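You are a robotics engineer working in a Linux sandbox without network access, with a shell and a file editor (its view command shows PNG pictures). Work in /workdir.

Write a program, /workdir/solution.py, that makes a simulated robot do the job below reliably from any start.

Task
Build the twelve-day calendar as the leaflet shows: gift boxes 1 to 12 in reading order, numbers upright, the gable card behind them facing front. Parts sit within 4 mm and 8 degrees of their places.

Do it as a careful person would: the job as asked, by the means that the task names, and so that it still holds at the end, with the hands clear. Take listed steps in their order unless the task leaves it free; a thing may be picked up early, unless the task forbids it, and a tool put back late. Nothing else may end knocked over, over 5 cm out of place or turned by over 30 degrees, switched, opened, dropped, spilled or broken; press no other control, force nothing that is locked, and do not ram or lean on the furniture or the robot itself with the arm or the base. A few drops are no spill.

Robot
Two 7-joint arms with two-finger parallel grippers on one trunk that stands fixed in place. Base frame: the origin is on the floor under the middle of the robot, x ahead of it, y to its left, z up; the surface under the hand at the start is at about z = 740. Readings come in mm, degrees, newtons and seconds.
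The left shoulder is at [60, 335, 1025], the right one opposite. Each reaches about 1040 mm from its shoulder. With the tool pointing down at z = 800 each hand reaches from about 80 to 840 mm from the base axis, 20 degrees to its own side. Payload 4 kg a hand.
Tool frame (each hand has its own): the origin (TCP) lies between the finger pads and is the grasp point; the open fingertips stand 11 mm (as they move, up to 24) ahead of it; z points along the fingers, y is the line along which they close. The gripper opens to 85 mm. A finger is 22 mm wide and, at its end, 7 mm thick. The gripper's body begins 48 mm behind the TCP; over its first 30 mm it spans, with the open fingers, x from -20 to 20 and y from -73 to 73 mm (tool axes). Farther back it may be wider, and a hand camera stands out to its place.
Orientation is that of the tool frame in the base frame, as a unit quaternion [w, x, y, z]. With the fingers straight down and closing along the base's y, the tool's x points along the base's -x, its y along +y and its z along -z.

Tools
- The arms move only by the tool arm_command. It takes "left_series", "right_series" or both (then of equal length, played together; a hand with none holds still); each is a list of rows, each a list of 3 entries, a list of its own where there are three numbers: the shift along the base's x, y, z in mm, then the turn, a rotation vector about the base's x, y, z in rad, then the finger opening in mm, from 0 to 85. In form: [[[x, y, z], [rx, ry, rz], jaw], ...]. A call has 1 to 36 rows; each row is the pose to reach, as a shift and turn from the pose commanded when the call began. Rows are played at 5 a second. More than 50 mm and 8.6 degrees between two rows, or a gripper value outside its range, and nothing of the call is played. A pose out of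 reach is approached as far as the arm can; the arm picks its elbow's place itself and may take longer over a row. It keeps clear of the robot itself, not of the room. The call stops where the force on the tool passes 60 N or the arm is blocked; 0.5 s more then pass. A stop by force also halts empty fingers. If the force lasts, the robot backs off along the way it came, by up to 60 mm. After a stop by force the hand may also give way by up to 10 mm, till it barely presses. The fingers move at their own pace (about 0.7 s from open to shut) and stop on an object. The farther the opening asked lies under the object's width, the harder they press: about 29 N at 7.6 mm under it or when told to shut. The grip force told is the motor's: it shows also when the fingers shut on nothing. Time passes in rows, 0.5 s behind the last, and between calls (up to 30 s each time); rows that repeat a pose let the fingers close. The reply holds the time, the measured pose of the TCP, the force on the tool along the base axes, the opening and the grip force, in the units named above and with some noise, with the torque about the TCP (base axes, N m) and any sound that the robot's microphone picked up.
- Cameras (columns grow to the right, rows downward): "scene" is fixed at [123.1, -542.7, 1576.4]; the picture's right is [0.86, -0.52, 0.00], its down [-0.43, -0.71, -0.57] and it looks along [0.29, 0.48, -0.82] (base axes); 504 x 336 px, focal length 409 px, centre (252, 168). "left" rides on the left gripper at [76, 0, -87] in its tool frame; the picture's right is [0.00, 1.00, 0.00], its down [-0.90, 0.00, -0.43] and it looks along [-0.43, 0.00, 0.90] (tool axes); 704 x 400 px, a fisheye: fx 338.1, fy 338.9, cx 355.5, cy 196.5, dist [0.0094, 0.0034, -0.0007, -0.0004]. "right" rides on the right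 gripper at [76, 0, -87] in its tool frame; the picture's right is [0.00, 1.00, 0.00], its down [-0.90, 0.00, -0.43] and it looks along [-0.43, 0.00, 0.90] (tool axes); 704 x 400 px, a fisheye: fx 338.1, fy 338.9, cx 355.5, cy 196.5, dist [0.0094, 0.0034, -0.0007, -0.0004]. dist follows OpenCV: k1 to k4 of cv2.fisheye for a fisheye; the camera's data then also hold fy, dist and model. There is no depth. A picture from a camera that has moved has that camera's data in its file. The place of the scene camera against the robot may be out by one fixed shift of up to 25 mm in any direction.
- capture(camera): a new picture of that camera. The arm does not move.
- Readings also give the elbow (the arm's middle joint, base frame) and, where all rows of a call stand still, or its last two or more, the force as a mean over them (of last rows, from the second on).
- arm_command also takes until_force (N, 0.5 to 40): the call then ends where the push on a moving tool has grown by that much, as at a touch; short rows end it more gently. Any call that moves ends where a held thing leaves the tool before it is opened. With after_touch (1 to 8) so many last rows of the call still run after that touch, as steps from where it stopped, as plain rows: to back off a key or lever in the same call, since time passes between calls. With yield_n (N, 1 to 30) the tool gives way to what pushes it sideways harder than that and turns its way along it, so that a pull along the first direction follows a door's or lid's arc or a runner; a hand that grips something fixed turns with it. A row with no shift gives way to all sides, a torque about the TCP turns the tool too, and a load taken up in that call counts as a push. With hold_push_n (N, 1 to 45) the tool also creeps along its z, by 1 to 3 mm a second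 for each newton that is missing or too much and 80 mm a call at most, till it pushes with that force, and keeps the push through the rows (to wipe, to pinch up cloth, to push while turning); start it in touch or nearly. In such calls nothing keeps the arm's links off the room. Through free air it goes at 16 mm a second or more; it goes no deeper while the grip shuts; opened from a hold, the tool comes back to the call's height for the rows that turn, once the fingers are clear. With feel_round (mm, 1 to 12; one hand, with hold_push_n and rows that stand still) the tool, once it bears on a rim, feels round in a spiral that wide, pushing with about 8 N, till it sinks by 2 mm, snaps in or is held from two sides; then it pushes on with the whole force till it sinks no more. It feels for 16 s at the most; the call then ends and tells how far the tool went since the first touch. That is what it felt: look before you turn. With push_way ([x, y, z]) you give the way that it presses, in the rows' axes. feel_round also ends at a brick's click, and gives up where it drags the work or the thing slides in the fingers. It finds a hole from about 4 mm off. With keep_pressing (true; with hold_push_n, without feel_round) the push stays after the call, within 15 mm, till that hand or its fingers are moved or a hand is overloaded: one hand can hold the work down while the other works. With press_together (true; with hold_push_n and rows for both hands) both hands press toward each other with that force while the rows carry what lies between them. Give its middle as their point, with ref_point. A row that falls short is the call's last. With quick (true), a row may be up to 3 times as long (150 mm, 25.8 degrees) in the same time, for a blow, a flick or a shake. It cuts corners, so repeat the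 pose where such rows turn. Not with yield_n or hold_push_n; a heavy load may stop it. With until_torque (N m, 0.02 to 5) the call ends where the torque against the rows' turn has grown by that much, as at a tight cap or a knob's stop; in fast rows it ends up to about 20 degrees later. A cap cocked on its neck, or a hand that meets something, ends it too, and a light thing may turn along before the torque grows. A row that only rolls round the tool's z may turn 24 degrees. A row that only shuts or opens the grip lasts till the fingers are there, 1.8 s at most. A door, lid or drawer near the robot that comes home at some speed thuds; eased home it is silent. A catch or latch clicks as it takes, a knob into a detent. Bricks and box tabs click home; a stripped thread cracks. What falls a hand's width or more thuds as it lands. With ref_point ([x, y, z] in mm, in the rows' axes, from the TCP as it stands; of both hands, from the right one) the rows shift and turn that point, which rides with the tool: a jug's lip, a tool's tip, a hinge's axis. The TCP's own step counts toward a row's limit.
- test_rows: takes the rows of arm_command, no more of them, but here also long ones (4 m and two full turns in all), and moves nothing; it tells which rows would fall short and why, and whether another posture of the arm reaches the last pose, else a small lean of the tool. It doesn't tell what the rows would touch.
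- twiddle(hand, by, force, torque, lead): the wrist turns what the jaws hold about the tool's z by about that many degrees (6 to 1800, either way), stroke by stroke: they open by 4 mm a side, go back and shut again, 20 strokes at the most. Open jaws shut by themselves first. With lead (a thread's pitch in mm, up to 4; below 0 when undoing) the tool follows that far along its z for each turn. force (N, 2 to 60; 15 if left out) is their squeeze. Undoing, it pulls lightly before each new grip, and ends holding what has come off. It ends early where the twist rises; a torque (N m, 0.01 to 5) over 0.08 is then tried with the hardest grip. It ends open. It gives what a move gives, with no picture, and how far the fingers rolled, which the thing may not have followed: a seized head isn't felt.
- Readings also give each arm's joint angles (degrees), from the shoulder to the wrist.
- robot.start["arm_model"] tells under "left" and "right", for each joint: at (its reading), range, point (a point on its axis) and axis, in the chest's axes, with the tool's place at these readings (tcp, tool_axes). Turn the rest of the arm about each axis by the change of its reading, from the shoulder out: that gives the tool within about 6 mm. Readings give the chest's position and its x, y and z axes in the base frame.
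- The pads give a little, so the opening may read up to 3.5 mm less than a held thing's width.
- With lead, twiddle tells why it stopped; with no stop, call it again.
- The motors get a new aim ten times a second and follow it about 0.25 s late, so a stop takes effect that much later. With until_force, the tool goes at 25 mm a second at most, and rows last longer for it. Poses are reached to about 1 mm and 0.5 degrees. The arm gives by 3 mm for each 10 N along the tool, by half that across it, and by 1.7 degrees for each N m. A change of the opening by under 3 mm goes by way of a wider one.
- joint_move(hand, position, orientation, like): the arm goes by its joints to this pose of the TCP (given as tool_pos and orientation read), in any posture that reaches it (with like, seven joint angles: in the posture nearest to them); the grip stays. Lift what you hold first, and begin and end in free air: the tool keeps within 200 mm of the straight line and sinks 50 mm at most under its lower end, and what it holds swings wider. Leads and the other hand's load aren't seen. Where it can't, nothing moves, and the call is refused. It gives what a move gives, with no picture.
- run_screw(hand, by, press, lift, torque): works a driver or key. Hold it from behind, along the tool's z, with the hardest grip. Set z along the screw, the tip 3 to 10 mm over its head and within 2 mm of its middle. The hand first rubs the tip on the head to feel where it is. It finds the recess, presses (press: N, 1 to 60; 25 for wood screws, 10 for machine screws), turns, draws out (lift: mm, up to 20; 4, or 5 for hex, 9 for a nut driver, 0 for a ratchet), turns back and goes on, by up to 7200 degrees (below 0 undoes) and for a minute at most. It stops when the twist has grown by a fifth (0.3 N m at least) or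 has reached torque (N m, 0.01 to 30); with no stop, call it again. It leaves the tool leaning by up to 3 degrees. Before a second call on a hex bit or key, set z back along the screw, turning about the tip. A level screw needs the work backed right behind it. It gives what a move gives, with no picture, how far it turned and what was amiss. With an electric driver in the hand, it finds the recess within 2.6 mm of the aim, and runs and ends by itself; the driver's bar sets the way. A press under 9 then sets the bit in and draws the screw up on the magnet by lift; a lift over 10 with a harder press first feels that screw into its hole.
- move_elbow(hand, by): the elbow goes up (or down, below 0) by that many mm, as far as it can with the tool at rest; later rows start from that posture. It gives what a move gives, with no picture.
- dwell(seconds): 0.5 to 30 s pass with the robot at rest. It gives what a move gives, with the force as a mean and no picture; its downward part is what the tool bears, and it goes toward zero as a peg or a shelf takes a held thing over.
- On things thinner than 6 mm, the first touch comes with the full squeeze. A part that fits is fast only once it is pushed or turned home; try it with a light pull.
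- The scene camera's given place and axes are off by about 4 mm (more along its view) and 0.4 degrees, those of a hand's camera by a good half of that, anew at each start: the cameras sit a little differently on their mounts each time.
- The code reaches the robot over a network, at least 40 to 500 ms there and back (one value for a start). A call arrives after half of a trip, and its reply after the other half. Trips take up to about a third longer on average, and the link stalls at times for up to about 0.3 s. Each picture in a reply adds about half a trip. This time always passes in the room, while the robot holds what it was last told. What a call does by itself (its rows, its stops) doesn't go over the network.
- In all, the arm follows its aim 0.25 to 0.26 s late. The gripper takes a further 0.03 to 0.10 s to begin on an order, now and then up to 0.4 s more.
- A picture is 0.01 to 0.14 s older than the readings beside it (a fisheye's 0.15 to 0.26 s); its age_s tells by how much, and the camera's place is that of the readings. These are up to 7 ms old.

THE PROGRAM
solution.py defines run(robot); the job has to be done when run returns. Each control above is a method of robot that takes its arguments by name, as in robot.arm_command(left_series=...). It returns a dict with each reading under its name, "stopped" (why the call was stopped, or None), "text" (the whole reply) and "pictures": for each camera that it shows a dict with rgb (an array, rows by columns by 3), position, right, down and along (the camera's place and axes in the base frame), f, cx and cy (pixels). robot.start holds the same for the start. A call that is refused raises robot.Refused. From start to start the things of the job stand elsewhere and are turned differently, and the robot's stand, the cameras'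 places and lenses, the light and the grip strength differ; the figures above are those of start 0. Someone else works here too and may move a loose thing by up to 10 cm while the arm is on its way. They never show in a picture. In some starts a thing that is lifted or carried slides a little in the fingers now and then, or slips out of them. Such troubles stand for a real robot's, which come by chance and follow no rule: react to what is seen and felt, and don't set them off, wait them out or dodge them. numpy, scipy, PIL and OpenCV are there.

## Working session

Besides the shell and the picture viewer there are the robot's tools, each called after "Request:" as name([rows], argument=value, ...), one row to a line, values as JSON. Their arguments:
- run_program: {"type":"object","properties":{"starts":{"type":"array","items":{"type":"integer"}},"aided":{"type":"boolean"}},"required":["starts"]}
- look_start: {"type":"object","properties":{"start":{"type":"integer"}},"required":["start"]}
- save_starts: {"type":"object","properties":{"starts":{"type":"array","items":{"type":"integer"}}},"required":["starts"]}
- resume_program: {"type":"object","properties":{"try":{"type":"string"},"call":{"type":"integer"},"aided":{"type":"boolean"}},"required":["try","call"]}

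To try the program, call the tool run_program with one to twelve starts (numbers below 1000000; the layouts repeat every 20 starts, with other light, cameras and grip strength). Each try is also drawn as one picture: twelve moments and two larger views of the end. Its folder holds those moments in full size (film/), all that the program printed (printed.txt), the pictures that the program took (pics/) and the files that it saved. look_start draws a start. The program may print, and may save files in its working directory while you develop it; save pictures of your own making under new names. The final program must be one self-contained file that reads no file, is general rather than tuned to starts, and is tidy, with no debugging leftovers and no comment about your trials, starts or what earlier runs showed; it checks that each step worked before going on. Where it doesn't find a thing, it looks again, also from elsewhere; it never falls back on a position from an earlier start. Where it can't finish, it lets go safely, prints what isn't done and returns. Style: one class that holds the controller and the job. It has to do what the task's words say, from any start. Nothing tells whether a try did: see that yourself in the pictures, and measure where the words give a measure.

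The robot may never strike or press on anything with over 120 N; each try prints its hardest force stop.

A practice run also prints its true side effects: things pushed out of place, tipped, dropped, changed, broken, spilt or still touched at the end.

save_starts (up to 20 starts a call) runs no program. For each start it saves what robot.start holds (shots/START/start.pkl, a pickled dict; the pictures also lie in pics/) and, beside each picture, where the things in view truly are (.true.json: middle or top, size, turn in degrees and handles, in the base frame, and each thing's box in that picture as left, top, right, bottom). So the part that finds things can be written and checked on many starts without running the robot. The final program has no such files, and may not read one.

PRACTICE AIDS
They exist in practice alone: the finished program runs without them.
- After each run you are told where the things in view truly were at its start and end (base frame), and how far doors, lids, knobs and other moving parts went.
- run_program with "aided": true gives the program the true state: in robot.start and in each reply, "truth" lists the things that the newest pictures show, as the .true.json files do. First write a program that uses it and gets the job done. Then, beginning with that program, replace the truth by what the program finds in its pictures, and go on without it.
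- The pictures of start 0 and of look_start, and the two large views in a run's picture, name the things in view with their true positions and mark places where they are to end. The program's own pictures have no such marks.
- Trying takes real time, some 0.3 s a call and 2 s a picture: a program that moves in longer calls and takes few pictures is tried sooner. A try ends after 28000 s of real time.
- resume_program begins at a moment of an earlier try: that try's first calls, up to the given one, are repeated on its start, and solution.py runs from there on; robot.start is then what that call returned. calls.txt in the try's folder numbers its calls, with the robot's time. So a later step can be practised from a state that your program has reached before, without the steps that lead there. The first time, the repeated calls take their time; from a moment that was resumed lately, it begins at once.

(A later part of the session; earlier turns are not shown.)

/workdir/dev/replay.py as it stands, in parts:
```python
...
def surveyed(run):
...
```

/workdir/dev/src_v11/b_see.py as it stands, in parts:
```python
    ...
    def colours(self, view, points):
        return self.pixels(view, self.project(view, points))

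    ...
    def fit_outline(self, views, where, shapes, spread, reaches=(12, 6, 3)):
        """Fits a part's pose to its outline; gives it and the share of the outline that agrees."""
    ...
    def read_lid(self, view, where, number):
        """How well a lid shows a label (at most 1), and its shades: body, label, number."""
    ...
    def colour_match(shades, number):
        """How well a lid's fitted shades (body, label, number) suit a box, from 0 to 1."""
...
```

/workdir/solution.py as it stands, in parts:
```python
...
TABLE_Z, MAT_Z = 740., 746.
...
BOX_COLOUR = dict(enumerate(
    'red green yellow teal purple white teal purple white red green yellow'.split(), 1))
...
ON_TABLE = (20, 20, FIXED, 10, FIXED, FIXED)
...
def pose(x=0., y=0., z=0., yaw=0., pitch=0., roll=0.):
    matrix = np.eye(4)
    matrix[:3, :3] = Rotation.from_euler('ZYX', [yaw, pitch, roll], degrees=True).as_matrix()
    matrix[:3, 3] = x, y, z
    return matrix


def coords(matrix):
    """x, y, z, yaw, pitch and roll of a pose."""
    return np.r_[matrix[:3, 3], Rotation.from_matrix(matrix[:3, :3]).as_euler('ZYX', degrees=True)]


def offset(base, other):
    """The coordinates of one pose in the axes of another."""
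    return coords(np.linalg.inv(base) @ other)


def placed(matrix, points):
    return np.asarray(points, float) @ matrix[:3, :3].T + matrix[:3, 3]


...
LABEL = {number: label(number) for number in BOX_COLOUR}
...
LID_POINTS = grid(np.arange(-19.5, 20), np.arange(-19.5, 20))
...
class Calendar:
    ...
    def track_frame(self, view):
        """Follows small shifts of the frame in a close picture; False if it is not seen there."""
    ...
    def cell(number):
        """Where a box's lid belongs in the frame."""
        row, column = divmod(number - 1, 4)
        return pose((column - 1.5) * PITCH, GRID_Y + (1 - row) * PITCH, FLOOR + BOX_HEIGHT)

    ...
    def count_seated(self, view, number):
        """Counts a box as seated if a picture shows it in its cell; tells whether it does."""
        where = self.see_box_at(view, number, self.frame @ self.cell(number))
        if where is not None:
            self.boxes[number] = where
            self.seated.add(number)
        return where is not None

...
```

View /workdir/view/s167.png

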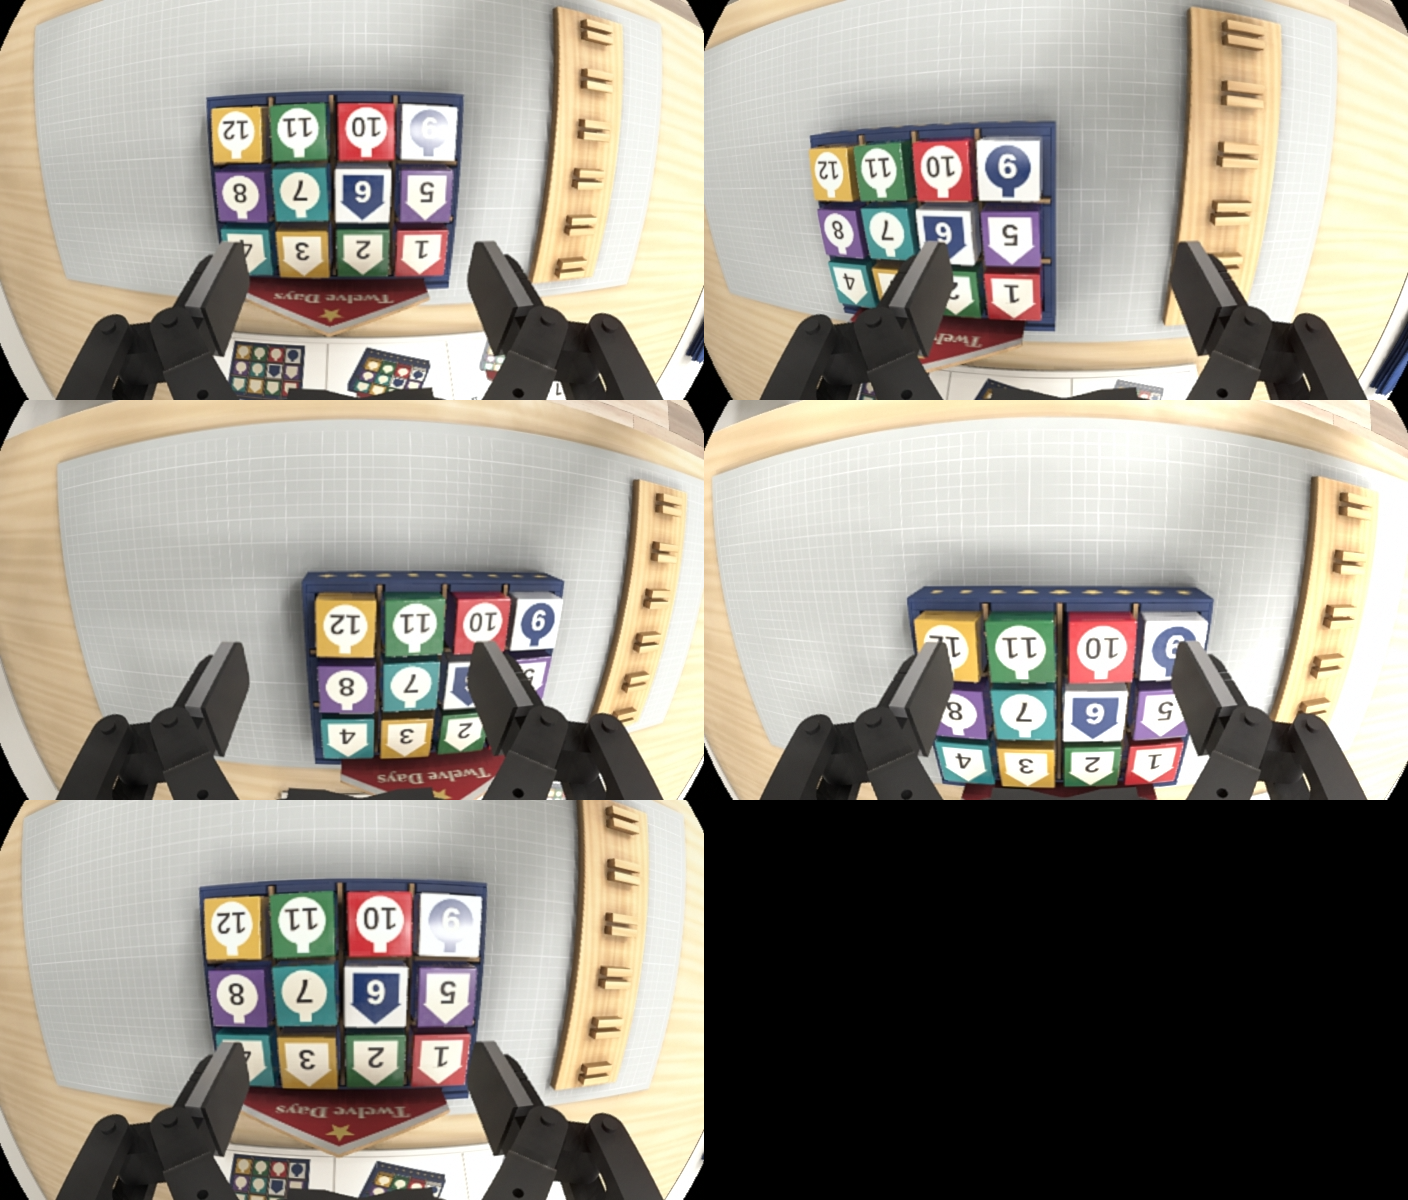

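View /workdir/view/full.png

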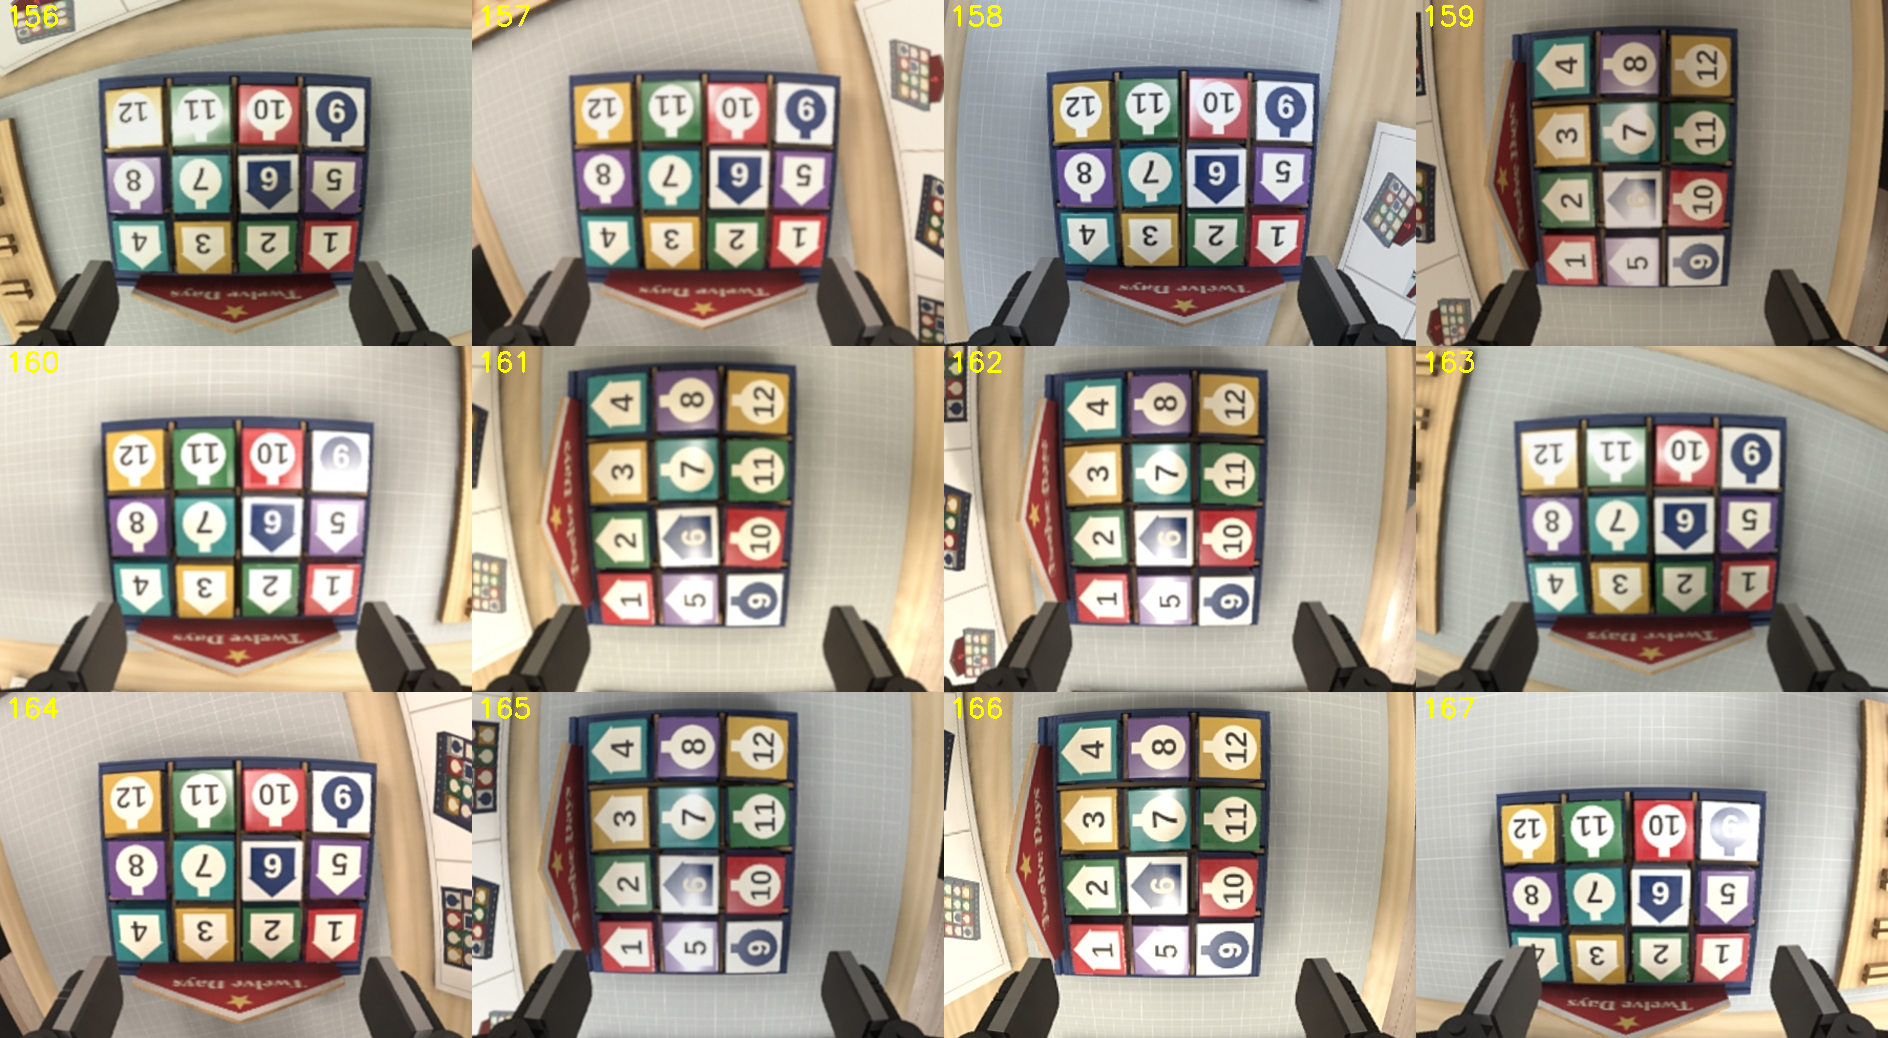

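```bash
cd /workdir && grep -n "def see_box_at" -A32 solution.py; grep -n "def look(" -A48 solution.py; grep -n "def track_frame" -A22 solution.py; tail -22 runs/047_start167/calls.txt; ls dev | head -80; cat runs/047_start167/pics/389_left.json; cat runs/047_start160/pics/$(ls runs/047_start160/pics | grep json | tail -1)
```

```text
1281:    def see_box_at(self, view, number, goal):
1282-        """The pose of a box if a picture shows it at its goal, within the allowance; else None."""
1283-        where, share = self.fit_outline([view], goal, [LABEL[number]], ON_TABLE, (8, 4, 2))
1284-        match, shades = self.read_lid(view, where, number)
1285-        error = offset(goal, where)
1286-        if (share > .6 and match > .5 and self.colour_match(shades, number) > .3
1287-                and np.abs(error[:2]).max() < 3.5 and abs(error[3]) < 6):
1288-            return where
1289-        return None
1290-
1291-    def count_seated(self, view, number):
1292-        """Counts a box as seated if a picture shows it in its cell; tells whether it does."""
1293-        where = self.see_box_at(view, number, self.frame @ self.cell(number))
1294-        if where is not None:
1295-            self.boxes[number] = where
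1296-            self.seated.add(number)
1297-        return where is not None
1298-
1299-    def obstacles(self, number):
1300-        """Points on the level outlines of the things that fingers round a box could meet."""
1301-        def ring(half_x, half_y):
1302-            return np.vstack([grid(np.linspace(-half_x, half_x, int(half_x)), (-half_y, half_y)),
1303-                              grid((-half_x, half_x), np.linspace(-half_y, half_y, int(half_y)))])
1304-
1305-        points = [placed(where, ring(BOX / 2, BOX / 2))
1306-                  for n, where in self.boxes.items() if n != number and n not in self.seated]
1307-        return np.vstack([*points, placed(self.frame, ring(FRAME_X, FRAME_Y)),
1308-                          placed(self.rack, ring(RACK_X + 2, RACK_Y)),
1309-                          placed(self.rack @ self.rack_place(CARD), ring(80, 3))])
1310-
1311-    def finger_room(self, number, where):
1312-        """The free gaps beside a box on the two sides where a hand at this pose has its fingers."""
1313-        points = placed(np.linalg.inv(where), self.obstacles(number))
885:    def look(self, hand, point, distance, yaw=180., pitch=8., slant=12., jaw=85):
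886-        self.use(hand)
887-        self.travel(hand, self.viewpoint(hand, point, distance, yaw, pitch, slant), jaw=jaw)
888-        return self.shoot(hand)
889-
890-    def glances(self, hand, point, jaw=62):
891-        """Pictures of a point: from where the hand is, then from around it, past any glare."""
892-        yield self.shoot(hand)
893-        above = pose(*point[:2], max(CRUISE + 20, point[2] + 110), coords(self.aim[hand])[3])
894-        for shift in ((70, 0), (10, 75), (10, -75)):
895-            self.travel(hand, self.within_reach(hand, above @ pose(*shift)), jaw=jaw)
896-            yield self.shoot(hand)
897-
898-    def sweep(self, near):
899-        """Pictures of the whole table, one after another, beginning near a point."""
900-        points = grid((380, 580), (-420, -200, 20, 240, 420), (MAT_Z,))
901-        for point in sorted(points, key=lambda p: np.linalg.norm(p - near)):
902-            yield self.look(nearer_hand(point), point, 340)
903-
904-    def circle(self, point, distance, heights):
905-        """Slanted pictures of a point from four sides."""
906-        hand = nearer_hand(point)
907-        point = np.r_[point[:2], MAT_Z + 28]
908-        views = []
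909-        for turn in (-135, -45, 45, 135):
910-            for slant in (33, 20, 5):
911-                angles = self.bearing(hand, point) + turn, -6, slant
912-                lower = self.viewpoint(hand, point, distance - 10, *angles)
913-                if self.hand_room(heights, lower, 85) > 0:
914-                    views.append(self.look(hand, point, distance, *angles))
915-                    break
916-        self.park(hand)
917-        return views
918-
919-    # ------------------------------------------------------------------ survey
920-
921-    def find_frame(self, views):
922-        """Finds the frame anew by its rim or the boxes in it; False if the views hide it."""
923-        guesses = [self.spot_frame(views)]
924-        for box in self.spot_boxes(views[0], MAT_Z + FLOOR + BOX_HEIGHT) if self.seated else ():
925-            number = max(box.scores, key=box.scores.get)
926-            if number in self.seated:
927-                guesses.append(box.where @ np.linalg.inv(self.cell(number)))
928-        frame, share = max((self.fit_outline(views, guess, [FRAME], ON_TABLE, (16, 8, 5))
929-                            for guess in guesses if guess is not None),
930-                           key=lambda fit: fit[1], default=(None, 0))
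931-        if share < .25:
932-            return False
933-        if self.frame is not None and abs(offset(self.frame, frame)[3]) > 90:
979:    def track_frame(self, view):
980-        """Follows small shifts of the frame in a close picture; False if it is not seen there."""
981-        by_labels = self.track_labels(view)
982-        for number in self.seated:
983-            self.hide(view, placed(self.boxes[number], BOX_ABOVE_RIM), 1)
984-        edges = [self.frame_edges(view, axis) for axis in (0, 1)]
985-        frame, _ = self.fit_outline([view], self.frame, sum(edges, []), NEARLY_STILL,
986-                                    (4, 2) if by_labels else (9, 5, 2))
987-        shift = offset(self.frame, frame)
988-        agree, seen = np.array([self.support([view], frame, shapes) for shapes in edges]).T
989-        if agree.sum() < 40 or ((seen > 30) & (agree < .4 * seen)).any():
990-            return by_labels
991-        shift[:2] *= agree > 12
992-        self.shift_frame(self.frame @ pose(*(shift / 3 if by_labels else shift)))
993-        return True
994-
995-    def overlook_frame(self, hand):
996-        """Finds the frame anew from higher up, with whatever is in the hand."""
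997-        for dx, dy in ((0, 0), (0, 120), (0, -120), (-120, 0)):
998-            view = self.look(hand, self.frame[:3, 3] + [dx, dy, 0], 340, jaw=None)
999-            if self.load:
1000-                self.hide(view, placed(view.tool @ self.load.held, self.load.corners))
1001-            if self.find_frame([view]):
334 621.8 s capture
335 629.9 s arm_command
336 632.4 s arm_command
337 634.4 s arm_command
338 635.6 s arm_command
339 637.8 s arm_command
340 640.9 s arm_command
341 641.8 s arm_command
342 646.3 s arm_command
343 646.6 s capture
344 648.5 s arm_command
345 648.7 s capture
346 650.9 s arm_command
347 651.0 s capture
348 652.8 s arm_command
349 653.0 s capture
350 654.1 s arm_command
351 655.4 s arm_command
352 655.6 s capture
353 656.9 s arm_command
354 662.4 s arm_command
355 664.8 s joint_move
base.py
cases.py
collect.py
collect2.py
drop.py
e1.py
e2.py
e_v.py
ed.py
ex.sh
fullpics.py
harness.py
hunt.py
il.sh
ins.sh
lastpics.py
mkexp.py
mont.py
odd.py
off.py
pcases.py
rec.py
replay.py
sheet.py
slip.py
solution_v9.py
src_v10
src_v11
src_v2
src_v3
src_v4
src_v5
src_v6
src_v7
src_v8
src_v9
t1.py
t10.py
t11.py
t12.py
t13.py
t14.py
t15.py
t16.py
t17.py
t18.py
t19.py
t2.py
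t20.py
t21.py
t22.py
t23.py
t24.py
t25.py
t26.py
t27.py
t28.py
t29.py
t3.py
t30.py
t31.py
t32.py
t33.py
t34.py
t35.py
t4.py
t5.py
t6.py
t7.py
t8.py
t9.py
vis.py
x_boxes.py
x_ins.py
x_miss.py
x_plates.py
{"position": [498.7, -71.5, 1047.6], "right": [-0.0412, 0.9991, 0.0041], "down": [0.963, 0.0386, 0.2668], "along": [0.2664, 0.0149, -0.9637], "f": 338.1, "cx": 355.5, "cy": 196.5, "fy": 338.9, "dist": [0.0094, 0.0034, -0.0007, -0.0004], "model": "fisheye", "age_s": 0.203}{"position": [413.8, 45.1, 1017.1], "right": [-0.0273, 0.9996, 0.0061], "down": [0.9633, 0.0247, 0.2673], "along": [0.2669, 0.0132, -0.9636], "f": 338.1, "cx": 355.5, "cy": 196.5, "fy": 338.9, "dist": [0.0094, 0.0034, -0.0007, -0.0004], "model": "fisheye", "age_s": 0.195}
```

```bash
cd /workdir && cat src/a_head.py; grep -n "def " src/b_see.py
```

```text
"""Builds the twelve-day calendar: dividers, numbered gift boxes, gable card.

Poses are 4x4 matrices in the base frame (mm, degrees). A hand's pose has z up along the
hand, the fingers closing along y and the camera on its -x side. A part's pose has x along
the reading direction and y toward the calendar's back. Its origin is the middle of the
underside (frame, dividers, card) or of the labelled top (boxes).
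"""
import copy
from contextlib import suppress
from functools import partial
from itertools import product
from types import SimpleNamespace

import cv2
import numpy as np
from scipy.ndimage import gaussian_filter1d
from scipy.optimize import linear_sum_assignment
from scipy.spatial.transform import Rotation

# Robot.
HANDS = ('left', 'right')
SHOULDER = {'left': np.array([60., 335., 1025.]), 'right': np.array([60., -335., 1025.])}
WRIST, ARM_REACH, WRIST_TURN = 310., 722., 160.
UPPER_ARM, FOREARM = 420., 314.
CAMERA = np.array([-75.6, 0., 87.1])
TOOL_DOWN = np.diag([-1., 1., -1.])
PARK = {'left': [320, 470, 1030], 'right': [320, -380, 1030]}
PARK_JOINTS = [0, 0, 0, 110, 0, 70, 0]
CRUISE = 900.
SIDE = {'left': 1, 'right': -1}
OTHER = {'left': 'right', 'right': 'left'}
TIP_BY_OPENING = ([0, 20, 44, 56, 70, 85], [24., 23.8, 21.8, 19.9, 16.2, 10.8])

# Kit, as the leaflet shows it.
TABLE_Z, MAT_Z = 740., 746.
FLOOR, RIM, FRAME_X, FRAME_Y = 6., 36., 105.5, 87.
PITCH, GRID_Y, CARD_SLOT_Y, FRONT_WALL_Y = 49., -6., 77.5, -82.5
CELL, DEPTH = 46., RIM - FLOOR
BOX, BOX_HEIGHT = 43., 46.
CUBE, CUBE_WIDTH = 22., 44.5
BOX_GRIP, BOX_HOVER = 11., 60.
RACK_PITCH, RACK_BOARD, RACK_X, RACK_Y = 50., 12., 40., 140.
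RACK_ORDER = ('short', 'short', 'short', 'long', 'long', 'card')
CARD = RACK_ORDER.index('card')
PLATE_OUTLINE = {
    'long': [(100, 0), (102, 2), (102, 30)],
    'short': [(75, 0), (77, 2), (77, 30)],
    'card': [(78, 0), (80, 2), (80, 62), (0, 108)],
}
PINCH_ALONG = {'long': (25, -25, 50, 70), 'short': (0, 25, 50), 'card': (0,)}
PINCH_DEPTH = {'long': 15, 'short': 15, 'card': 28}
NOTCHES = {'long': ((-49, 0, 49), 8), 'short': ((-24.5, 24.5), -8)}
NAMES = {'long': 'long divider', 'short': 'short divider', 'card': 'gable card'}
BOX_COLOUR = dict(enumerate(
    'red green yellow teal purple white teal purple white red green yellow'.split(), 1))
HUE = {'red': 356., 'wood': 35., 'yellow': 43., 'green': 134., 'teal': 183., 'purple': 266.}
HOUSE = [(0, 19.5), (17.8, 4.2), (15.6, 4.2), (15.6, -16.8), (-15.6, -16.8), (-15.6, 4.2),
         (-17.8, 4.2)]
BAUBLE = [(4, 18.2),
          *((15.5 * np.sin(a), 15.5 * np.cos(a) - 3) for a in np.linspace(.26, 6.023, 38)),
          (-4, 18.2)]
DIGIT_STROKES = {
    '0': [[0, 7, 3, 6, 4.3, 2, 4.3, -2, 3, -6, 0, -7, -3, -6, -4.3, -2, -4.3, 2, -3, 6, 0, 7]],
    '1': [[-4.3, 4, .3, 7, .3, -7], [-4.3, -7, 5, -7]],
    '2': [[-4.2, 4, -2.7, 6.3, 0, 7, 2.8, 6.3, 4, 3.7, 3, 1, -2.5, -3.7, -4.3, -7, 4.7, -7]],
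    '3': [[-4.2, 4.3, -2.5, 6.5, 0, 7, 2.8, 6.3, 3.9, 3.8, 2.6, 1.2, -1, .3, 3, -.8, 4.3, -3.6,
           3, -6.3, 0, -7, -2.8, -6.4, -4.4, -4]],
    '4': [[2.6, -7.3, 2.6, 7, -4.8, -3.6, 5.2, -3.6]],
    '5': [[3.9, 7, -3.3, 7, -3.8, .3, 0, 2, 3, 1, 4.3, -2.4, 3, -6, 0, -7, -2.8, -6.4, -4.3, -4.3]],
    '6': [[3.8, 5, 2.3, 6.7, 0, 7, -2.9, 5.3, -4.1, 0, -3.2, -5, 0, -7, 3, -6, 4.3, -2.6, 3, .9,
           0, 1.9, -3.9, -.8]],
    '7': [[-4.5, 7, 4.3, 7, 1, 1.5, -.8, -3, -1.3, -7.3]],
    '8': [[0, .4, -3, 1.6, -3.9, 4, -2.7, 6.4, 0, 7.1, 2.7, 6.4, 3.9, 4, 3, 1.6, 0, .4, -3.2, -.9,
           -4.3, -3.5, -3, -6.3, 0, -7.1, 3, -6.3, 4.3, -3.5, 3.2, -.9, 0, .4]],
    '9': [[-3.8, -5, -2.3, -6.7, 0, -7, 2.9, -5.3, 4.1, 0, 3.2, 5, 0, 7, -3, 6, -4.3, 2.6, -3, -.9,
           0, -1.9, 3.9, .8]],
}

# Raster of the height map: its corner, rows and columns, and step.
MAP_CORNER, MAP_SIZE, MAP_STEP = np.array([100., -800.]), (800, 500), 2.

# Spread of the expected pose for a fit: x, y, z, yaw, pitch, roll.
FIXED = 1e-3
ON_TABLE = (20, 20, FIXED, 10, FIXED, FIXED)
LEANING = (20, 20, FIXED, 10, FIXED, 1.5)
NEARLY_STILL = (2, 2, FIXED, 1, FIXED, FIXED)
FALLEN = (4, 4, 4, 5, 5, 8)


def pose(x=0., y=0., z=0., yaw=0., pitch=0., roll=0.):
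    matrix = np.eye(4)
    matrix[:3, :3] = Rotation.from_euler('ZYX', [yaw, pitch, roll], degrees=True).as_matrix()
    matrix[:3, 3] = x, y, z
    return matrix


def coords(matrix):
    """x, y, z, yaw, pitch and roll of a pose."""
    return np.r_[matrix[:3, 3], Rotation.from_matrix(matrix[:3, :3]).as_euler('ZYX', degrees=True)]


def offset(base, other):
    """The coordinates of one pose in the axes of another."""
    return coords(np.linalg.inv(base) @ other)


def placed(matrix, points):
    return np.asarray(points, float) @ matrix[:3, :3].T + matrix[:3, 3]


def wrap(angle):
    return (angle + 180.) % 360. - 180.


def grid(xs, ys, zs=(0.,)):
    return np.array(list(product(xs, ys, zs)), float)


def solve(residual, spread, scale, start=None, steps=5):
    """Robust Gauss-Newton with a zero-mean prior; gives the solution and its residuals."""
    spread = np.array(spread, float)
    x = np.zeros(len(spread)) if start is None else start.copy()
    free = np.flatnonzero(spread > FIXED)
    for _ in range(steps):
        r = residual(x)
        slope = np.stack([(residual(x + .1 * np.eye(len(x))[i]) - r) / .1 for i in free], 1)
        weighted = slope.T / (scale ** 2 + r ** 2)
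        prior = 1 / spread[free] ** 2
        gradient = weighted @ r + prior * x[free]
        x[free] -= np.linalg.solve(weighted @ slope + np.diag(prior), gradient)
    return x, residual(x)


def apart(a, b):
    """The distance between the origins of two poses in the level plane."""
    return np.linalg.norm(a[:2, 3] - b[:2, 3])


def nearer_hand(point):
    return 'left' if point[1] > 0 else 'right'


def tilt(matrix):
    return np.degrees(np.arccos(np.clip(matrix[2, 2], -1, 1)))


def solid(corners, material):
    """A convex shape, seen by its silhouette."""
    return SimpleNamespace(corners=np.array(corners, float), edges=None, material=material)


def mirrored(outline, ys):
    return [(side * x, y, z) for x, z in outline for side in (-1, 1) for y in ys]


def label(number):
    """The house or bauble on a box's lid, as edges that run clockwise."""
    corners = np.pad(HOUSE if number <= 6 else BAUBLE, ((0, 0), (0, 1)))
    edges = np.stack([corners, np.roll(corners, -1, 0)], 1)
    edges = edges[np.linalg.norm(edges[:, 0] - edges[:, 1], axis=1) > 2.3]
    return SimpleNamespace(corners=corners, edges=edges,
                           material='dark' if BOX_COLOUR[number] == 'white' else 'pale')


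def block(x, y, top, bottom=0.):
    return grid((-x, x), (-y, y), (bottom, top))


def figure(faces, colour, side=0):
    """What is looked for when a part has fallen: faces round its middle, and their colour.

    A face is an axis, its distance along that axis, and its corners in the two other axes.
    It stands for the opposite face as well, unless a side of the y axis is given.
    Its edges become points with outward directions.
    """
    points, outward, axes = [], [], []
    for axis, distance, corners in faces:
        ring = np.insert(np.array(corners, float), axis, distance, axis=1)
        for a, b in zip(ring, np.roll(ring, -1, 0)):
            count = int(np.linalg.norm(b - a) / 20) + 1
            normal = np.cross(b - a, np.eye(3)[axis]) / np.linalg.norm(b - a)
            points += [a + (b - a) * (k + .5) / count for k in range(count)]
            outward += [normal * np.sign(normal @ (a - ring.mean(0)))] * count
            axes += [axis] * count
    return SimpleNamespace(points=np.array(points), outward=np.array(outward), axes=np.array(axes),
                           half=np.abs(points).max(0), colour=colour, side=side)


def rectangle(x, y):
    return [(-x, -y), (x, -y), (x, y), (-x, y)]


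FRAME = solid(grid((-FRAME_X, FRAME_X), (-FRAME_Y, FRAME_Y), (0, RIM)), 'blue')
PLATE = {kind: solid(mirrored(outline, (-1.5, 1.5)), 'wood')
         for kind, outline in PLATE_OUTLINE.items()}
CARD_FACE = solid(mirrored(((78, 0), (80, 2), (80, 54), (0, 99.5)), (-1.5,)), 'red')
CARD_GABLE = SimpleNamespace(edges=np.array([[(-78, -1.5, 55.1), (0, -1.5, 99.5)],
                                             [(0, -1.5, 99.5), (78, -1.5, 55.1)]]), material='red')
LABEL = {number: label(number) for number in BOX_COLOUR}
CARD_PLACE = pose(0, CARD_SLOT_Y, FLOOR)
CARD_TOP = np.array([(x, 0, 108 - 46 * abs(x) / 80) for x in range(-80, 81, 10)])
BOX_CORNERS = grid((-BOX / 2, BOX / 2), (-BOX / 2, BOX / 2), (-BOX_HEIGHT, 0))
BOX_ABOVE_RIM = grid((-BOX / 2, BOX / 2), (-BOX / 2, BOX / 2), (DEPTH - BOX_HEIGHT, 0))
BOX_FOOT = SimpleNamespace(edges=np.array([grid((-21.2,), (-17, 17), (-BOX_HEIGHT,))] * 2),
                           material=None)
LID_POINTS = grid(np.arange(-19.5, 20), np.arange(-19.5, 20))
CUBE_TURNS = [pose(0, 0, 0, 0, pitch, roll) @ pose(yaw=yaw) for yaw in range(0, 360, 90)
              for pitch, roll in ((0, 0), (0, 90), (0, 180), (0, -90), (90, 0), (-90, 0))]
BOX_FIGURE = {number: figure([(axis, CUBE, rectangle(CUBE, CUBE)) for axis in range(3)], colour)
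              for number, colour in BOX_COLOUR.items()}
PLATE_FIGURES = {
    'long': [figure([(1, 1.5, rectangle(102, 15))], 'wood')],
    'short': [figure([(1, 1.5, rectangle(77, 15))], 'wood')],
    'card': [figure([(1, 1.5, [(-80, -54), (80, -54), (80, eaves), (0, eaves + 46), (-80, eaves)])],
                    colour, side) for eaves, colour, side in ((0, 'red', -1), (8, 'wood', 1))],
}
# Points on a hand's camera and wrist.
HAND_BODY = np.vstack([CAMERA + grid(*[np.linspace(-28, 28, 8)] * 2, (-18, 35)),
                       *(placed(pose(yaw=yaw), grid((50,), (0,), range(80, 320, 20)))
                         for yaw in range(0, 360, 15))])
# Where a hand holds a part out to the other one: the two lean apart at a right angle.
MEETING = {hand: pose(470, 0, 910, 180, 0, 45 * SIDE[hand]) for hand in HANDS}


class Calendar:
    """The controller of both arms and the job."""

    def __init__(self, robot):
        self.robot = robot
        self.state = robot.start
        self.aim = {hand: self.hand_pose(hand) for hand in HANDS}
        self.jaw = {hand: 85. for hand in HANDS}
        self.mount = {hand: np.zeros(6) for hand in HANDS}
        self.white = {}
        self.labels = {number: self.draw_label(number) for number in BOX_COLOUR}
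        self.label_bank = self.turned_labels()
        self.frame = None
        self.rack = None
        self.boxes = {}
        self.racked = set(range(len(RACK_ORDER)))
        self.seated = set()
        self.walls = {(0, 0), (0, 4), (1, 0), (1, 3)}
        self.load = None
        self.last_held = None
        self.misses = []
        self.dice = np.random.default_rng(0)
        self.work_area = None
        self.active = None

3:    def shoot(self, hand):
7:    def view_of(self, hand, picture):
38:    def neutral_colour(self, view):
51:    def hide(self, view, corners, margin=6):
62:    def project(view, points):
70:    def pixels(view, spots):
82:    def colours(self, view, points):
86:    def likeness(colours, material):
98:    def floor_plan(centre, half, step, height):
104:    def search(self, views, material, height, inside, outside, step=3.):
130:    def outline(view, corners):
140:    def trace(self, view, where, shape, reach):
176:    def misfit(self, view, where, traced):
180:    def support(self, views, where, shapes):
189:    def fit_outline(self, views, where, shapes, spread, reaches=(12, 6, 3)):
196:            def residual(x):
204:    def fit_mounts(self, views, hand):
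209:        def seat(x):
217:            def residual(x):
228:    def face_front(self, views, frame):
236:        def contrast(where):
247:    def spot_frame(self, views):
254:    def spot_rack(self, views, slots):
273:    def draw_label(number, scale=8):
275:        def cells(points):
295:    def label_layers(self, number, points, blur):
300:    def turned_labels(self):
309:    def read_lid(self, view, where, number):
321:    def colour_match(shades, number):
332:    def spot_boxes(self, view, height=MAT_Z + BOX_HEIGHT):
378:    def name_boxes(self, views, height=MAT_Z + BOX_HEIGHT):
392:    def hand_pose(self, hand):
399:    def tip(opening):
```

```bash
cd /workdir && cat dev/replay.py | head -70; for s in 160 167; do for f in $(ls runs/047_start$s/pics/*.json | tail -6); do echo $f $(cut -c1-45 $f); done; done; sed -n 1,60p src/b_see.py; sed -n 305,331p src/b_see.py; grep -n "def viewpoint" -A22 solution.py
```

```text
from off import *
import os
CAM=np.eye(4); CAM[:3,:3]=np.array([[0,1,0],[-.9,0,-.43],[-.43,0,.9]]).T; CAM[:3,:3]=Rotation.from_matrix(CAM[:3,:3]).as_matrix(); CAM[:3,3]=[75.6,0,-87.1]
def load(path):
    p=json.load(open(path[:-4]+'.json')); p['rgb']=cv2.imread(path)[:,:,::-1].copy(); return p
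def reading(hand,p,width=85.):
    E=np.eye(4); E[:3,:3]=Rotation.from_matrix(np.array([p['right'],p['down'],p['along']]).T).as_matrix(); E[:3,3]=p['position']
    T=E@np.linalg.inv(CAM); x,y,z,w=Rotation.from_matrix(T[:3,:3]).as_quat()
    return {hand+'_tool_pos':T[:3,3].tolist(),hand+'_orientation':[w,x,y,z],hand+'_grip_width':width,'pictures':{hand:p}}
class Fake:
    Refused=KeyError
    def __init__(s,run):
        s.files=[f for f in sorted(glob.glob(f'/workdir/runs/{run}/pics/*.png'),key=lambda f:int(os.path.basename(f).split('_')[0])) if 'scene' not in f]
        s.start={}
        for h in HANDS: s.start.update(reading(h,load([f for f in s.files if h in os.path.basename(f)][0])))
        s.files=[f for f in s.files if not os.path.basename(f).startswith('000')]; s.k=0
    def capture(s,camera):
        f=s.files[s.k]; s.k+=1; assert camera in os.path.basename(f),(f,camera)
        return reading(camera,load(f))
def surveyed(run):
    r=Fake(run); c=Calendar(r)
    c.move=lambda *a,**k: True; c.take_posture=lambda h: None
    c.survey()
    def get(n,width=85.):
        f=[f for f in r.files if int(os.path.basename(f).split('_')[0])==n][0]; h='left' if 'left' in os.path.basename(f) else 'right'
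        p=load(f); c.state={**c.state,**reading(h,p,width)}; return c.view_of(h,p)
    return c,get
runs/047_start160/pics/349_right.json {"position": [463.3, -61.9, 956.3], "right":
runs/047_start160/pics/356_right.json {"position": [464.2, -61.7, 957.1], "right":
runs/047_start160/pics/362_left.json {"position": [520.9, 194.1, 1027.2], "right":
runs/047_start160/pics/370_left.json {"position": [596.4, -137.0, 1002.2], "right"
runs/047_start160/pics/380_left.json {"position": [461.3, -63.5, 1046.7], "right":
runs/047_start160/pics/382_left.json {"position": [413.8, 45.1, 1017.1], "right":
runs/047_start167/pics/379_left.json {"position": [654.2, -115.8, 1021.4], "right"
runs/047_start167/pics/389_left.json {"position": [498.7, -71.5, 1047.6], "right":
runs/047_start167/pics/391_left.json {"position": [471.8, 19.9, 1017.6], "right":
runs/047_start167/pics/393_left.json {"position": [437.5, -157.4, 1018.0], "right"
runs/047_start167/pics/395_left.json {"position": [430.0, -91.3, 988.2], "right":
runs/047_start167/pics/398_left.json {"position": [506.4, -77.1, 1017.3], "right":
    # ------------------------------------------------------------------ pictures

    def shoot(self, hand):
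        self.state = {**self.state, **self.robot.capture(camera=hand)}
        return self.view_of(hand, self.state['pictures'][hand])

    def view_of(self, hand, picture):
        """A picture with its camera model and a mask of the pixels that show the room."""
        given = np.eye(4)
        axes = np.array([picture['right'], picture['down'], picture['along']]).T
        given[:3, :3] = Rotation.from_matrix(axes).as_matrix()
        given[:3, 3] = picture['position']
        view = SimpleNamespace(
            hand=hand, given=given, eye=given @ pose(*self.mount[hand]),
            tool=self.hand_pose(hand),
            rgb=picture['rgb'].astype(np.float32), dist=picture['dist'],
            focal=np.array([picture['f'], picture['fy']]),
            centre=np.array([picture['cx'], picture['cy']]))
        rows, columns = np.indices(view.rgb.shape[:2])
        in_lens = np.hypot(columns - view.centre[0], rows - view.centre[1]) < 345
        view.free = in_lens.astype(np.uint8)
        view.free[[0, 1, -2, -1]] = 0
        half = self.state[hand + '_grip_width'] / 2
        tip = -self.tip(2 * half)
        for side in (-1, 1):
            pad = grid((-12, 12), (side * half, side * (half + 8)), (tip, tip + 38))
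            back = grid((-10, 10), (side * (half + 5), side * (half + 17)), (tip + 34,))
            knuckle = grid((-21, 21), (side * (half + 1), side * (half + 30)), (tip + 38,))
            root = grid((-21, 21), (side * 8, side * 73), (62,))
            self.hide(view, placed(view.tool, np.vstack([pad, back])), 3)
            self.hide(view, placed(view.tool, np.vstack([knuckle, root])))
        self.hide(view, placed(view.tool, grid((-21, 21), (-30, 30), (48, 62))))
        if hand not in self.white:
            self.white[hand] = self.neutral_colour(view)
        view.rgb /= self.white[hand]
        return view

    def neutral_colour(self, view):
        """The camera's colour cast, from the least coloured part of the work area."""
        colours, seen = self.colours(view, grid(range(300, 700, 6), range(-400, 400, 6), (MAT_Z,)))
        colours = colours[seen & (colours.min(1) > 60) & (colours.max(1) < 250)]
        white = np.ones(3, np.float32)
        if len(colours) < 200:
            return white
        for _ in range(3):
            tint = np.ptp(np.log(colours / white), axis=1)
            grey = colours[tint <= np.percentile(tint, 30)]
            white = np.median(grey / grey.mean(1, keepdims=True), axis=0)
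        return white

    def hide(self, view, corners, margin=6):
        """Masks a convex body out of a view."""
        ring = self.outline(view, corners)
        steps = np.linspace(0, 1, 8, endpoint=False)[:, None]
        border = np.vstack([corners[a] + steps * (corners[b] - corners[a])
                            for a, b in zip(ring, np.roll(ring, -1))])
        polygon = [self.project(view, border).round().astype(np.int32)]
        cv2.fillPoly(view.free, polygon, 0)
        cv2.polylines(view.free, polygon, True, 0, 2 * margin)

        bank = np.stack([self.label_layers(n, turned, .9) @ [1., -1.] for n in BOX_COLOUR])
        bank -= bank.mean(-1, keepdims=True)
        return disc, (bank / np.linalg.norm(bank, axis=-1, keepdims=True)).astype(np.float32)

    def read_lid(self, view, where, number):
        """How well a lid shows a label (at most 1), and its shades: body, label, number."""
        colours, seen = self.colours(view, placed(where, LID_POINTS))
        terms = np.c_[np.ones(len(LID_POINTS)), self.label_layers(number, LID_POINTS, .6),
                      LID_POINTS[:, :2] / 20][seen]
        if seen.mean() < .7:
            return 0., None
        shades = np.linalg.lstsq(terms, colours[seen], rcond=None)[0]
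        pattern = (terms[:, 1:3] @ shades[1:3]).var(0).sum()
        return pattern / (pattern + (colours[seen] - terms @ shades).var(0).sum() + 30), shades

    @staticmethod
    def colour_match(shades, number):
        """How well a lid's fitted shades (body, label, number) suit a box, from 0 to 1."""
        body, label = shades[0], shades[0] + shades[1]
        if (BOX_COLOUR[number] == 'white') != (label.sum() < body.sum()):
            return 0.
        if BOX_COLOUR[number] == 'white':
            return 1.
        red, green, blue = body / np.maximum(label, 1) * [1., 1., .95]
        hue = np.degrees(np.arctan2(np.sqrt(3) * (green - blue), 2 * red - green - blue))
        return float(np.exp(-(wrap(hue - HUE[BOX_COLOUR[number]]) / 45) ** 2))

880:    def viewpoint(self, hand, point, distance, yaw, pitch, slant):
881-        """The hand's pose that puts its camera that far above a point, seen at a slant."""
882-        back = placed(pose(yaw=yaw), (-distance * np.tan(np.radians(slant)), 0, distance))
883-        return self.within_reach(hand, pose(*(point + back), yaw, pitch) @ pose(*-CAMERA))
884-
885-    def look(self, hand, point, distance, yaw=180., pitch=8., slant=12., jaw=85):
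886-        self.use(hand)
887-        self.travel(hand, self.viewpoint(hand, point, distance, yaw, pitch, slant), jaw=jaw)
888-        return self.shoot(hand)
889-
890-    def glances(self, hand, point, jaw=62):
891-        """Pictures of a point: from where the hand is, then from around it, past any glare."""
892-        yield self.shoot(hand)
893-        above = pose(*point[:2], max(CRUISE + 20, point[2] + 110), coords(self.aim[hand])[3])
894-        for shift in ((70, 0), (10, 75), (10, -75)):
895-            self.travel(hand, self.within_reach(hand, above @ pose(*shift)), jaw=jaw)
896-            yield self.shoot(hand)
897-
898-    def sweep(self, near):
899-        """Pictures of the whole table, one after another, beginning near a point."""
900-        points = grid((380, 580), (-420, -200, 20, 240, 420), (MAT_Z,))
901-        for point in sorted(points, key=lambda p: np.linalg.norm(p - near)):
902-            yield self.look(nearer_hand(point), point, 340)
```

```bash
cd /workdir/dev && cat > t36.py <<'E'
from replay import *
c,get=surveyed('047_start167')
c.frame=pose(576,-87,MAT_Z,-88)
for n in BOX_COLOUR: c.boxes[n]=c.frame@c.cell(n); c.seated.add(n)
v=get(389)
for _ in range(2): c.track_frame(get(389))
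print(coords(c.frame).round(1))
for k in (389,391,393,395,398):
    v=get(k)
    for number in (4,):
        goal=c.frame@c.cell(number)
        where,share=c.fit_outline([v],goal,[LABEL[number]],ON_TABLE,(8,4,2))
        m,sh=c.read_lid(v,where,number)
        print(k,number,round(share,2),round(m,2),None if sh is None else round(c.colour_match(sh,number),2),offset(goal,where)[[0,1,3]].round(1), c.colours(v,placed(where,LID_POINTS))[1].mean().round(2))
    print('   unseen',[n for n in BOX_COLOUR if not c.count_seated(v,n)])
    c.track_frame(v); print('   ',coords(c.frame).round(1))
E
python3 t36.py; cd ..; grep -n "def within_reach" -A16 solution.py; grep -n "def track_labels" -A28 solution.py; sed -n 140,203p src/b_see.py
```

```text
[576.9 -86.9 746.  -87.6   0.    0. ]
389 4 0.43 0.0 None [0.2 0.2 0.3] 0.46
   unseen [4, 9]
    [576.9 -86.9 746.  -87.6   0.    0. ]
391 4 0.2 0.0 None [ 0.  -4.4  0.3] 0.19
   unseen [2, 3, 4, 6]
    [576.9 -86.9 746.  -87.7   0.    0. ]
393 4 0.57 0.87 0.99 [-0.3  1.5  0.7] 0.72
   unseen [1, 2, 3, 4, 5, 6, 10]
    [577.  -86.7 746.  -87.7   0.    0. ]
395 4 0.0 0.0 None [0. 0. 0.] 0.0
   unseen [1, 2, 3, 4, 8, 9, 12]
    [576.9 -86.8 746.  -87.8   0.    0. ]
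398 4 0.43 0.0 None [0.1 0.1 0.7] 0.39
   unseen [4, 9]
    [576.9 -86.8 746.  -87.8   0.    0. ]
677:    def within_reach(hand, where):
678-        """The pose, shifted level until the arm reaches it with its elbow ahead of the shoulder."""
679-        where = where.copy()
680-        for _ in range(200):
681-            wrist = placed(where, (0, 0, WRIST)) - SHOULDER[hand]
682-            cramped = np.linalg.norm(wrist - (0, 0, UPPER_ARM)) < FOREARM
683-            if not cramped and np.linalg.norm(wrist) <= ARM_REACH:
684-                break
685-            where[:2, 3] += (2 if cramped else -2) * wrist[:2] / np.linalg.norm(wrist[:2])
686-        return where
687-
688-    def hand_room(self, heights, where, opening):
689-        """How far a hand at a pose stays above the things on a height map, give or take a mm."""
690-        half, parts = opening / 2, [HAND_BODY]
691-        for back in range(0, 100, 8):
692-            xs = np.linspace(-1, 1, 7) * np.interp(back, (38, 50), (13, 22))
693-            outer = np.interp(back, (0, 20, 38, 50, 88), (*(half + np.array([8, 11, 24, 32])), 73))
966:    def track_labels(self, view):
967-        """Follows small shifts of the frame by the boxes in it; False if too few are seen."""
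968-        to_frame = np.linalg.inv(self.frame)
969-        labels = [SimpleNamespace(edges=placed(to_frame @ self.boxes[n], LABEL[n].edges),
970-                                  material=LABEL[n].material) for n in self.seated]
971-        if len(labels) < 3:
972-            return False
973-        frame, share = self.fit_outline([view], self.frame, labels, NEARLY_STILL, (9, 5, 3))
974-        seen = share > .4 and self.support([view], frame, labels)[0] > 60
975-        if seen:
976-            self.shift_frame(frame)
977-        return seen
978-
979-    def track_frame(self, view):
980-        """Follows small shifts of the frame in a close picture; False if it is not seen there."""
981-        by_labels = self.track_labels(view)
982-        for number in self.seated:
983-            self.hide(view, placed(self.boxes[number], BOX_ABOVE_RIM), 1)
984-        edges = [self.frame_edges(view, axis) for axis in (0, 1)]
985-        frame, _ = self.fit_outline([view], self.frame, sum(edges, []), NEARLY_STILL,
986-                                    (4, 2) if by_labels else (9, 5, 2))
987-        shift = offset(self.frame, frame)
988-        agree, seen = np.array([self.support([view], frame, shapes) for shapes in edges]).T
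989-        if agree.sum() < 40 or ((seen > 30) & (agree < .4 * seen)).any():
990-            return by_labels
991-        shift[:2] *= agree > 12
992-        self.shift_frame(self.frame @ pose(*(shift / 3 if by_labels else shift)))
993-        return True
994-
    def trace(self, view, where, shape, reach):
        """Looks across the expected outline of a shape for the place where its material ends.

        Gives the outline's points (part axes), where they were seen, the outward directions
        in the picture, and how many points were in view.
        """
        edges = shape.edges
        if edges is None:
            ring = shape.corners[self.outline(view, placed(where, shape.corners))]
            edges = np.stack([ring, np.roll(ring, -1, 0)], 1)
        lengths = np.linalg.norm(np.diff(self.project(view, placed(where, edges)), axis=1), axis=2)
        counts = np.maximum(lengths.ravel() // 4, 1).astype(int)
        along = np.concatenate([(np.arange(count) + 1) / (count + 1) for count in counts])
        first, last = np.moveaxis(np.repeat(edges, counts, 0), 1, 0)
        points = first + along[:, None] * (last - first)
        spots = self.project(view, placed(where, points))
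        tangent = self.project(view, placed(where, points + .001 * (last - first))) - spots
        tangent /= np.linalg.norm(tangent, axis=1, keepdims=True) + 1e-12
        normal = tangent[:, ::-1] * [1, -1]
        steps = np.arange(-reach - 3, reach + 3.1, .5)
        colours, seen = self.pixels(view, spots[:, None] + steps[:, None] * normal[:, None])
        change = np.linalg.norm(gaussian_filter1d(colours, 1.5, axis=1, order=1), axis=2)
        ends = np.ones_like(change)
        if shape.material:
            like = self.likeness(colours, shape.material)
            ends = np.clip(np.roll(like, 4, 1) - np.roll(like, -5, 1), 0, 1)
        peak = (change >= np.roll(change, 1, 1)) & (change > np.roll(change, -1, 1))
        usable = peak & np.roll(seen, 4, 1) & np.roll(seen, -5, 1) & (np.abs(steps) <= reach)
        score = change * ends * usable * (1 - .4 * np.abs(steps) / reach)
        k, i = score.argmax(1).clip(1, len(steps) - 2), np.arange(len(points))
        before, top, after = change[i, k - 1], change[i, k], change[i, k + 1]
        shift = steps[k] + .25 * (before - after) / np.minimum(before - 2 * top + after, -1e-6)
        found = (score[i, k] > .8) & (ends[i, k] > .4)
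        in_view = seen[:, np.abs(steps) <= 2.5].all(1).sum()
        return points[found], (spots + shift[:, None] * normal)[found], normal[found], in_view

    def misfit(self, view, where, traced):
        points, seen_at, normal, _ = traced
        return ((self.project(view, placed(where, points)) - seen_at) * normal).sum(1)

    def support(self, views, where, shapes):
        """How many points of some outlines agree with a pose, and how many are in view."""
        agree = in_view = 0
        for view, shape in product(views, shapes):
            traced = self.trace(view, where, shape, 2)
            agree += (np.abs(self.misfit(view, where, traced)) < 1.2).sum()
            in_view += traced[3]
        return agree, in_view

    def fit_outline(self, views, where, shapes, spread, reaches=(12, 6, 3)):
        """Fits a part's pose to its outline; gives it and the share of the outline that agrees."""
        x = np.zeros(7)
        pairs = list(product(views, shapes))
        for reach in reaches:
            traced = [self.trace(view, where @ pose(*x[:6]), part, reach) for view, part in pairs]

            def residual(x):
                return np.concatenate([self.misfit(view, where @ pose(*x[:6]), t)
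                                       for (view, _), t in zip(pairs, traced)]) + x[6]

            x, errors = solve(residual, [*spread, .1], reach / 5, x)
        share = (np.abs(errors) < 1.2).sum() / max(sum(t[3] for t in traced), 30)
        return where @ pose(*x[:6]), share
```

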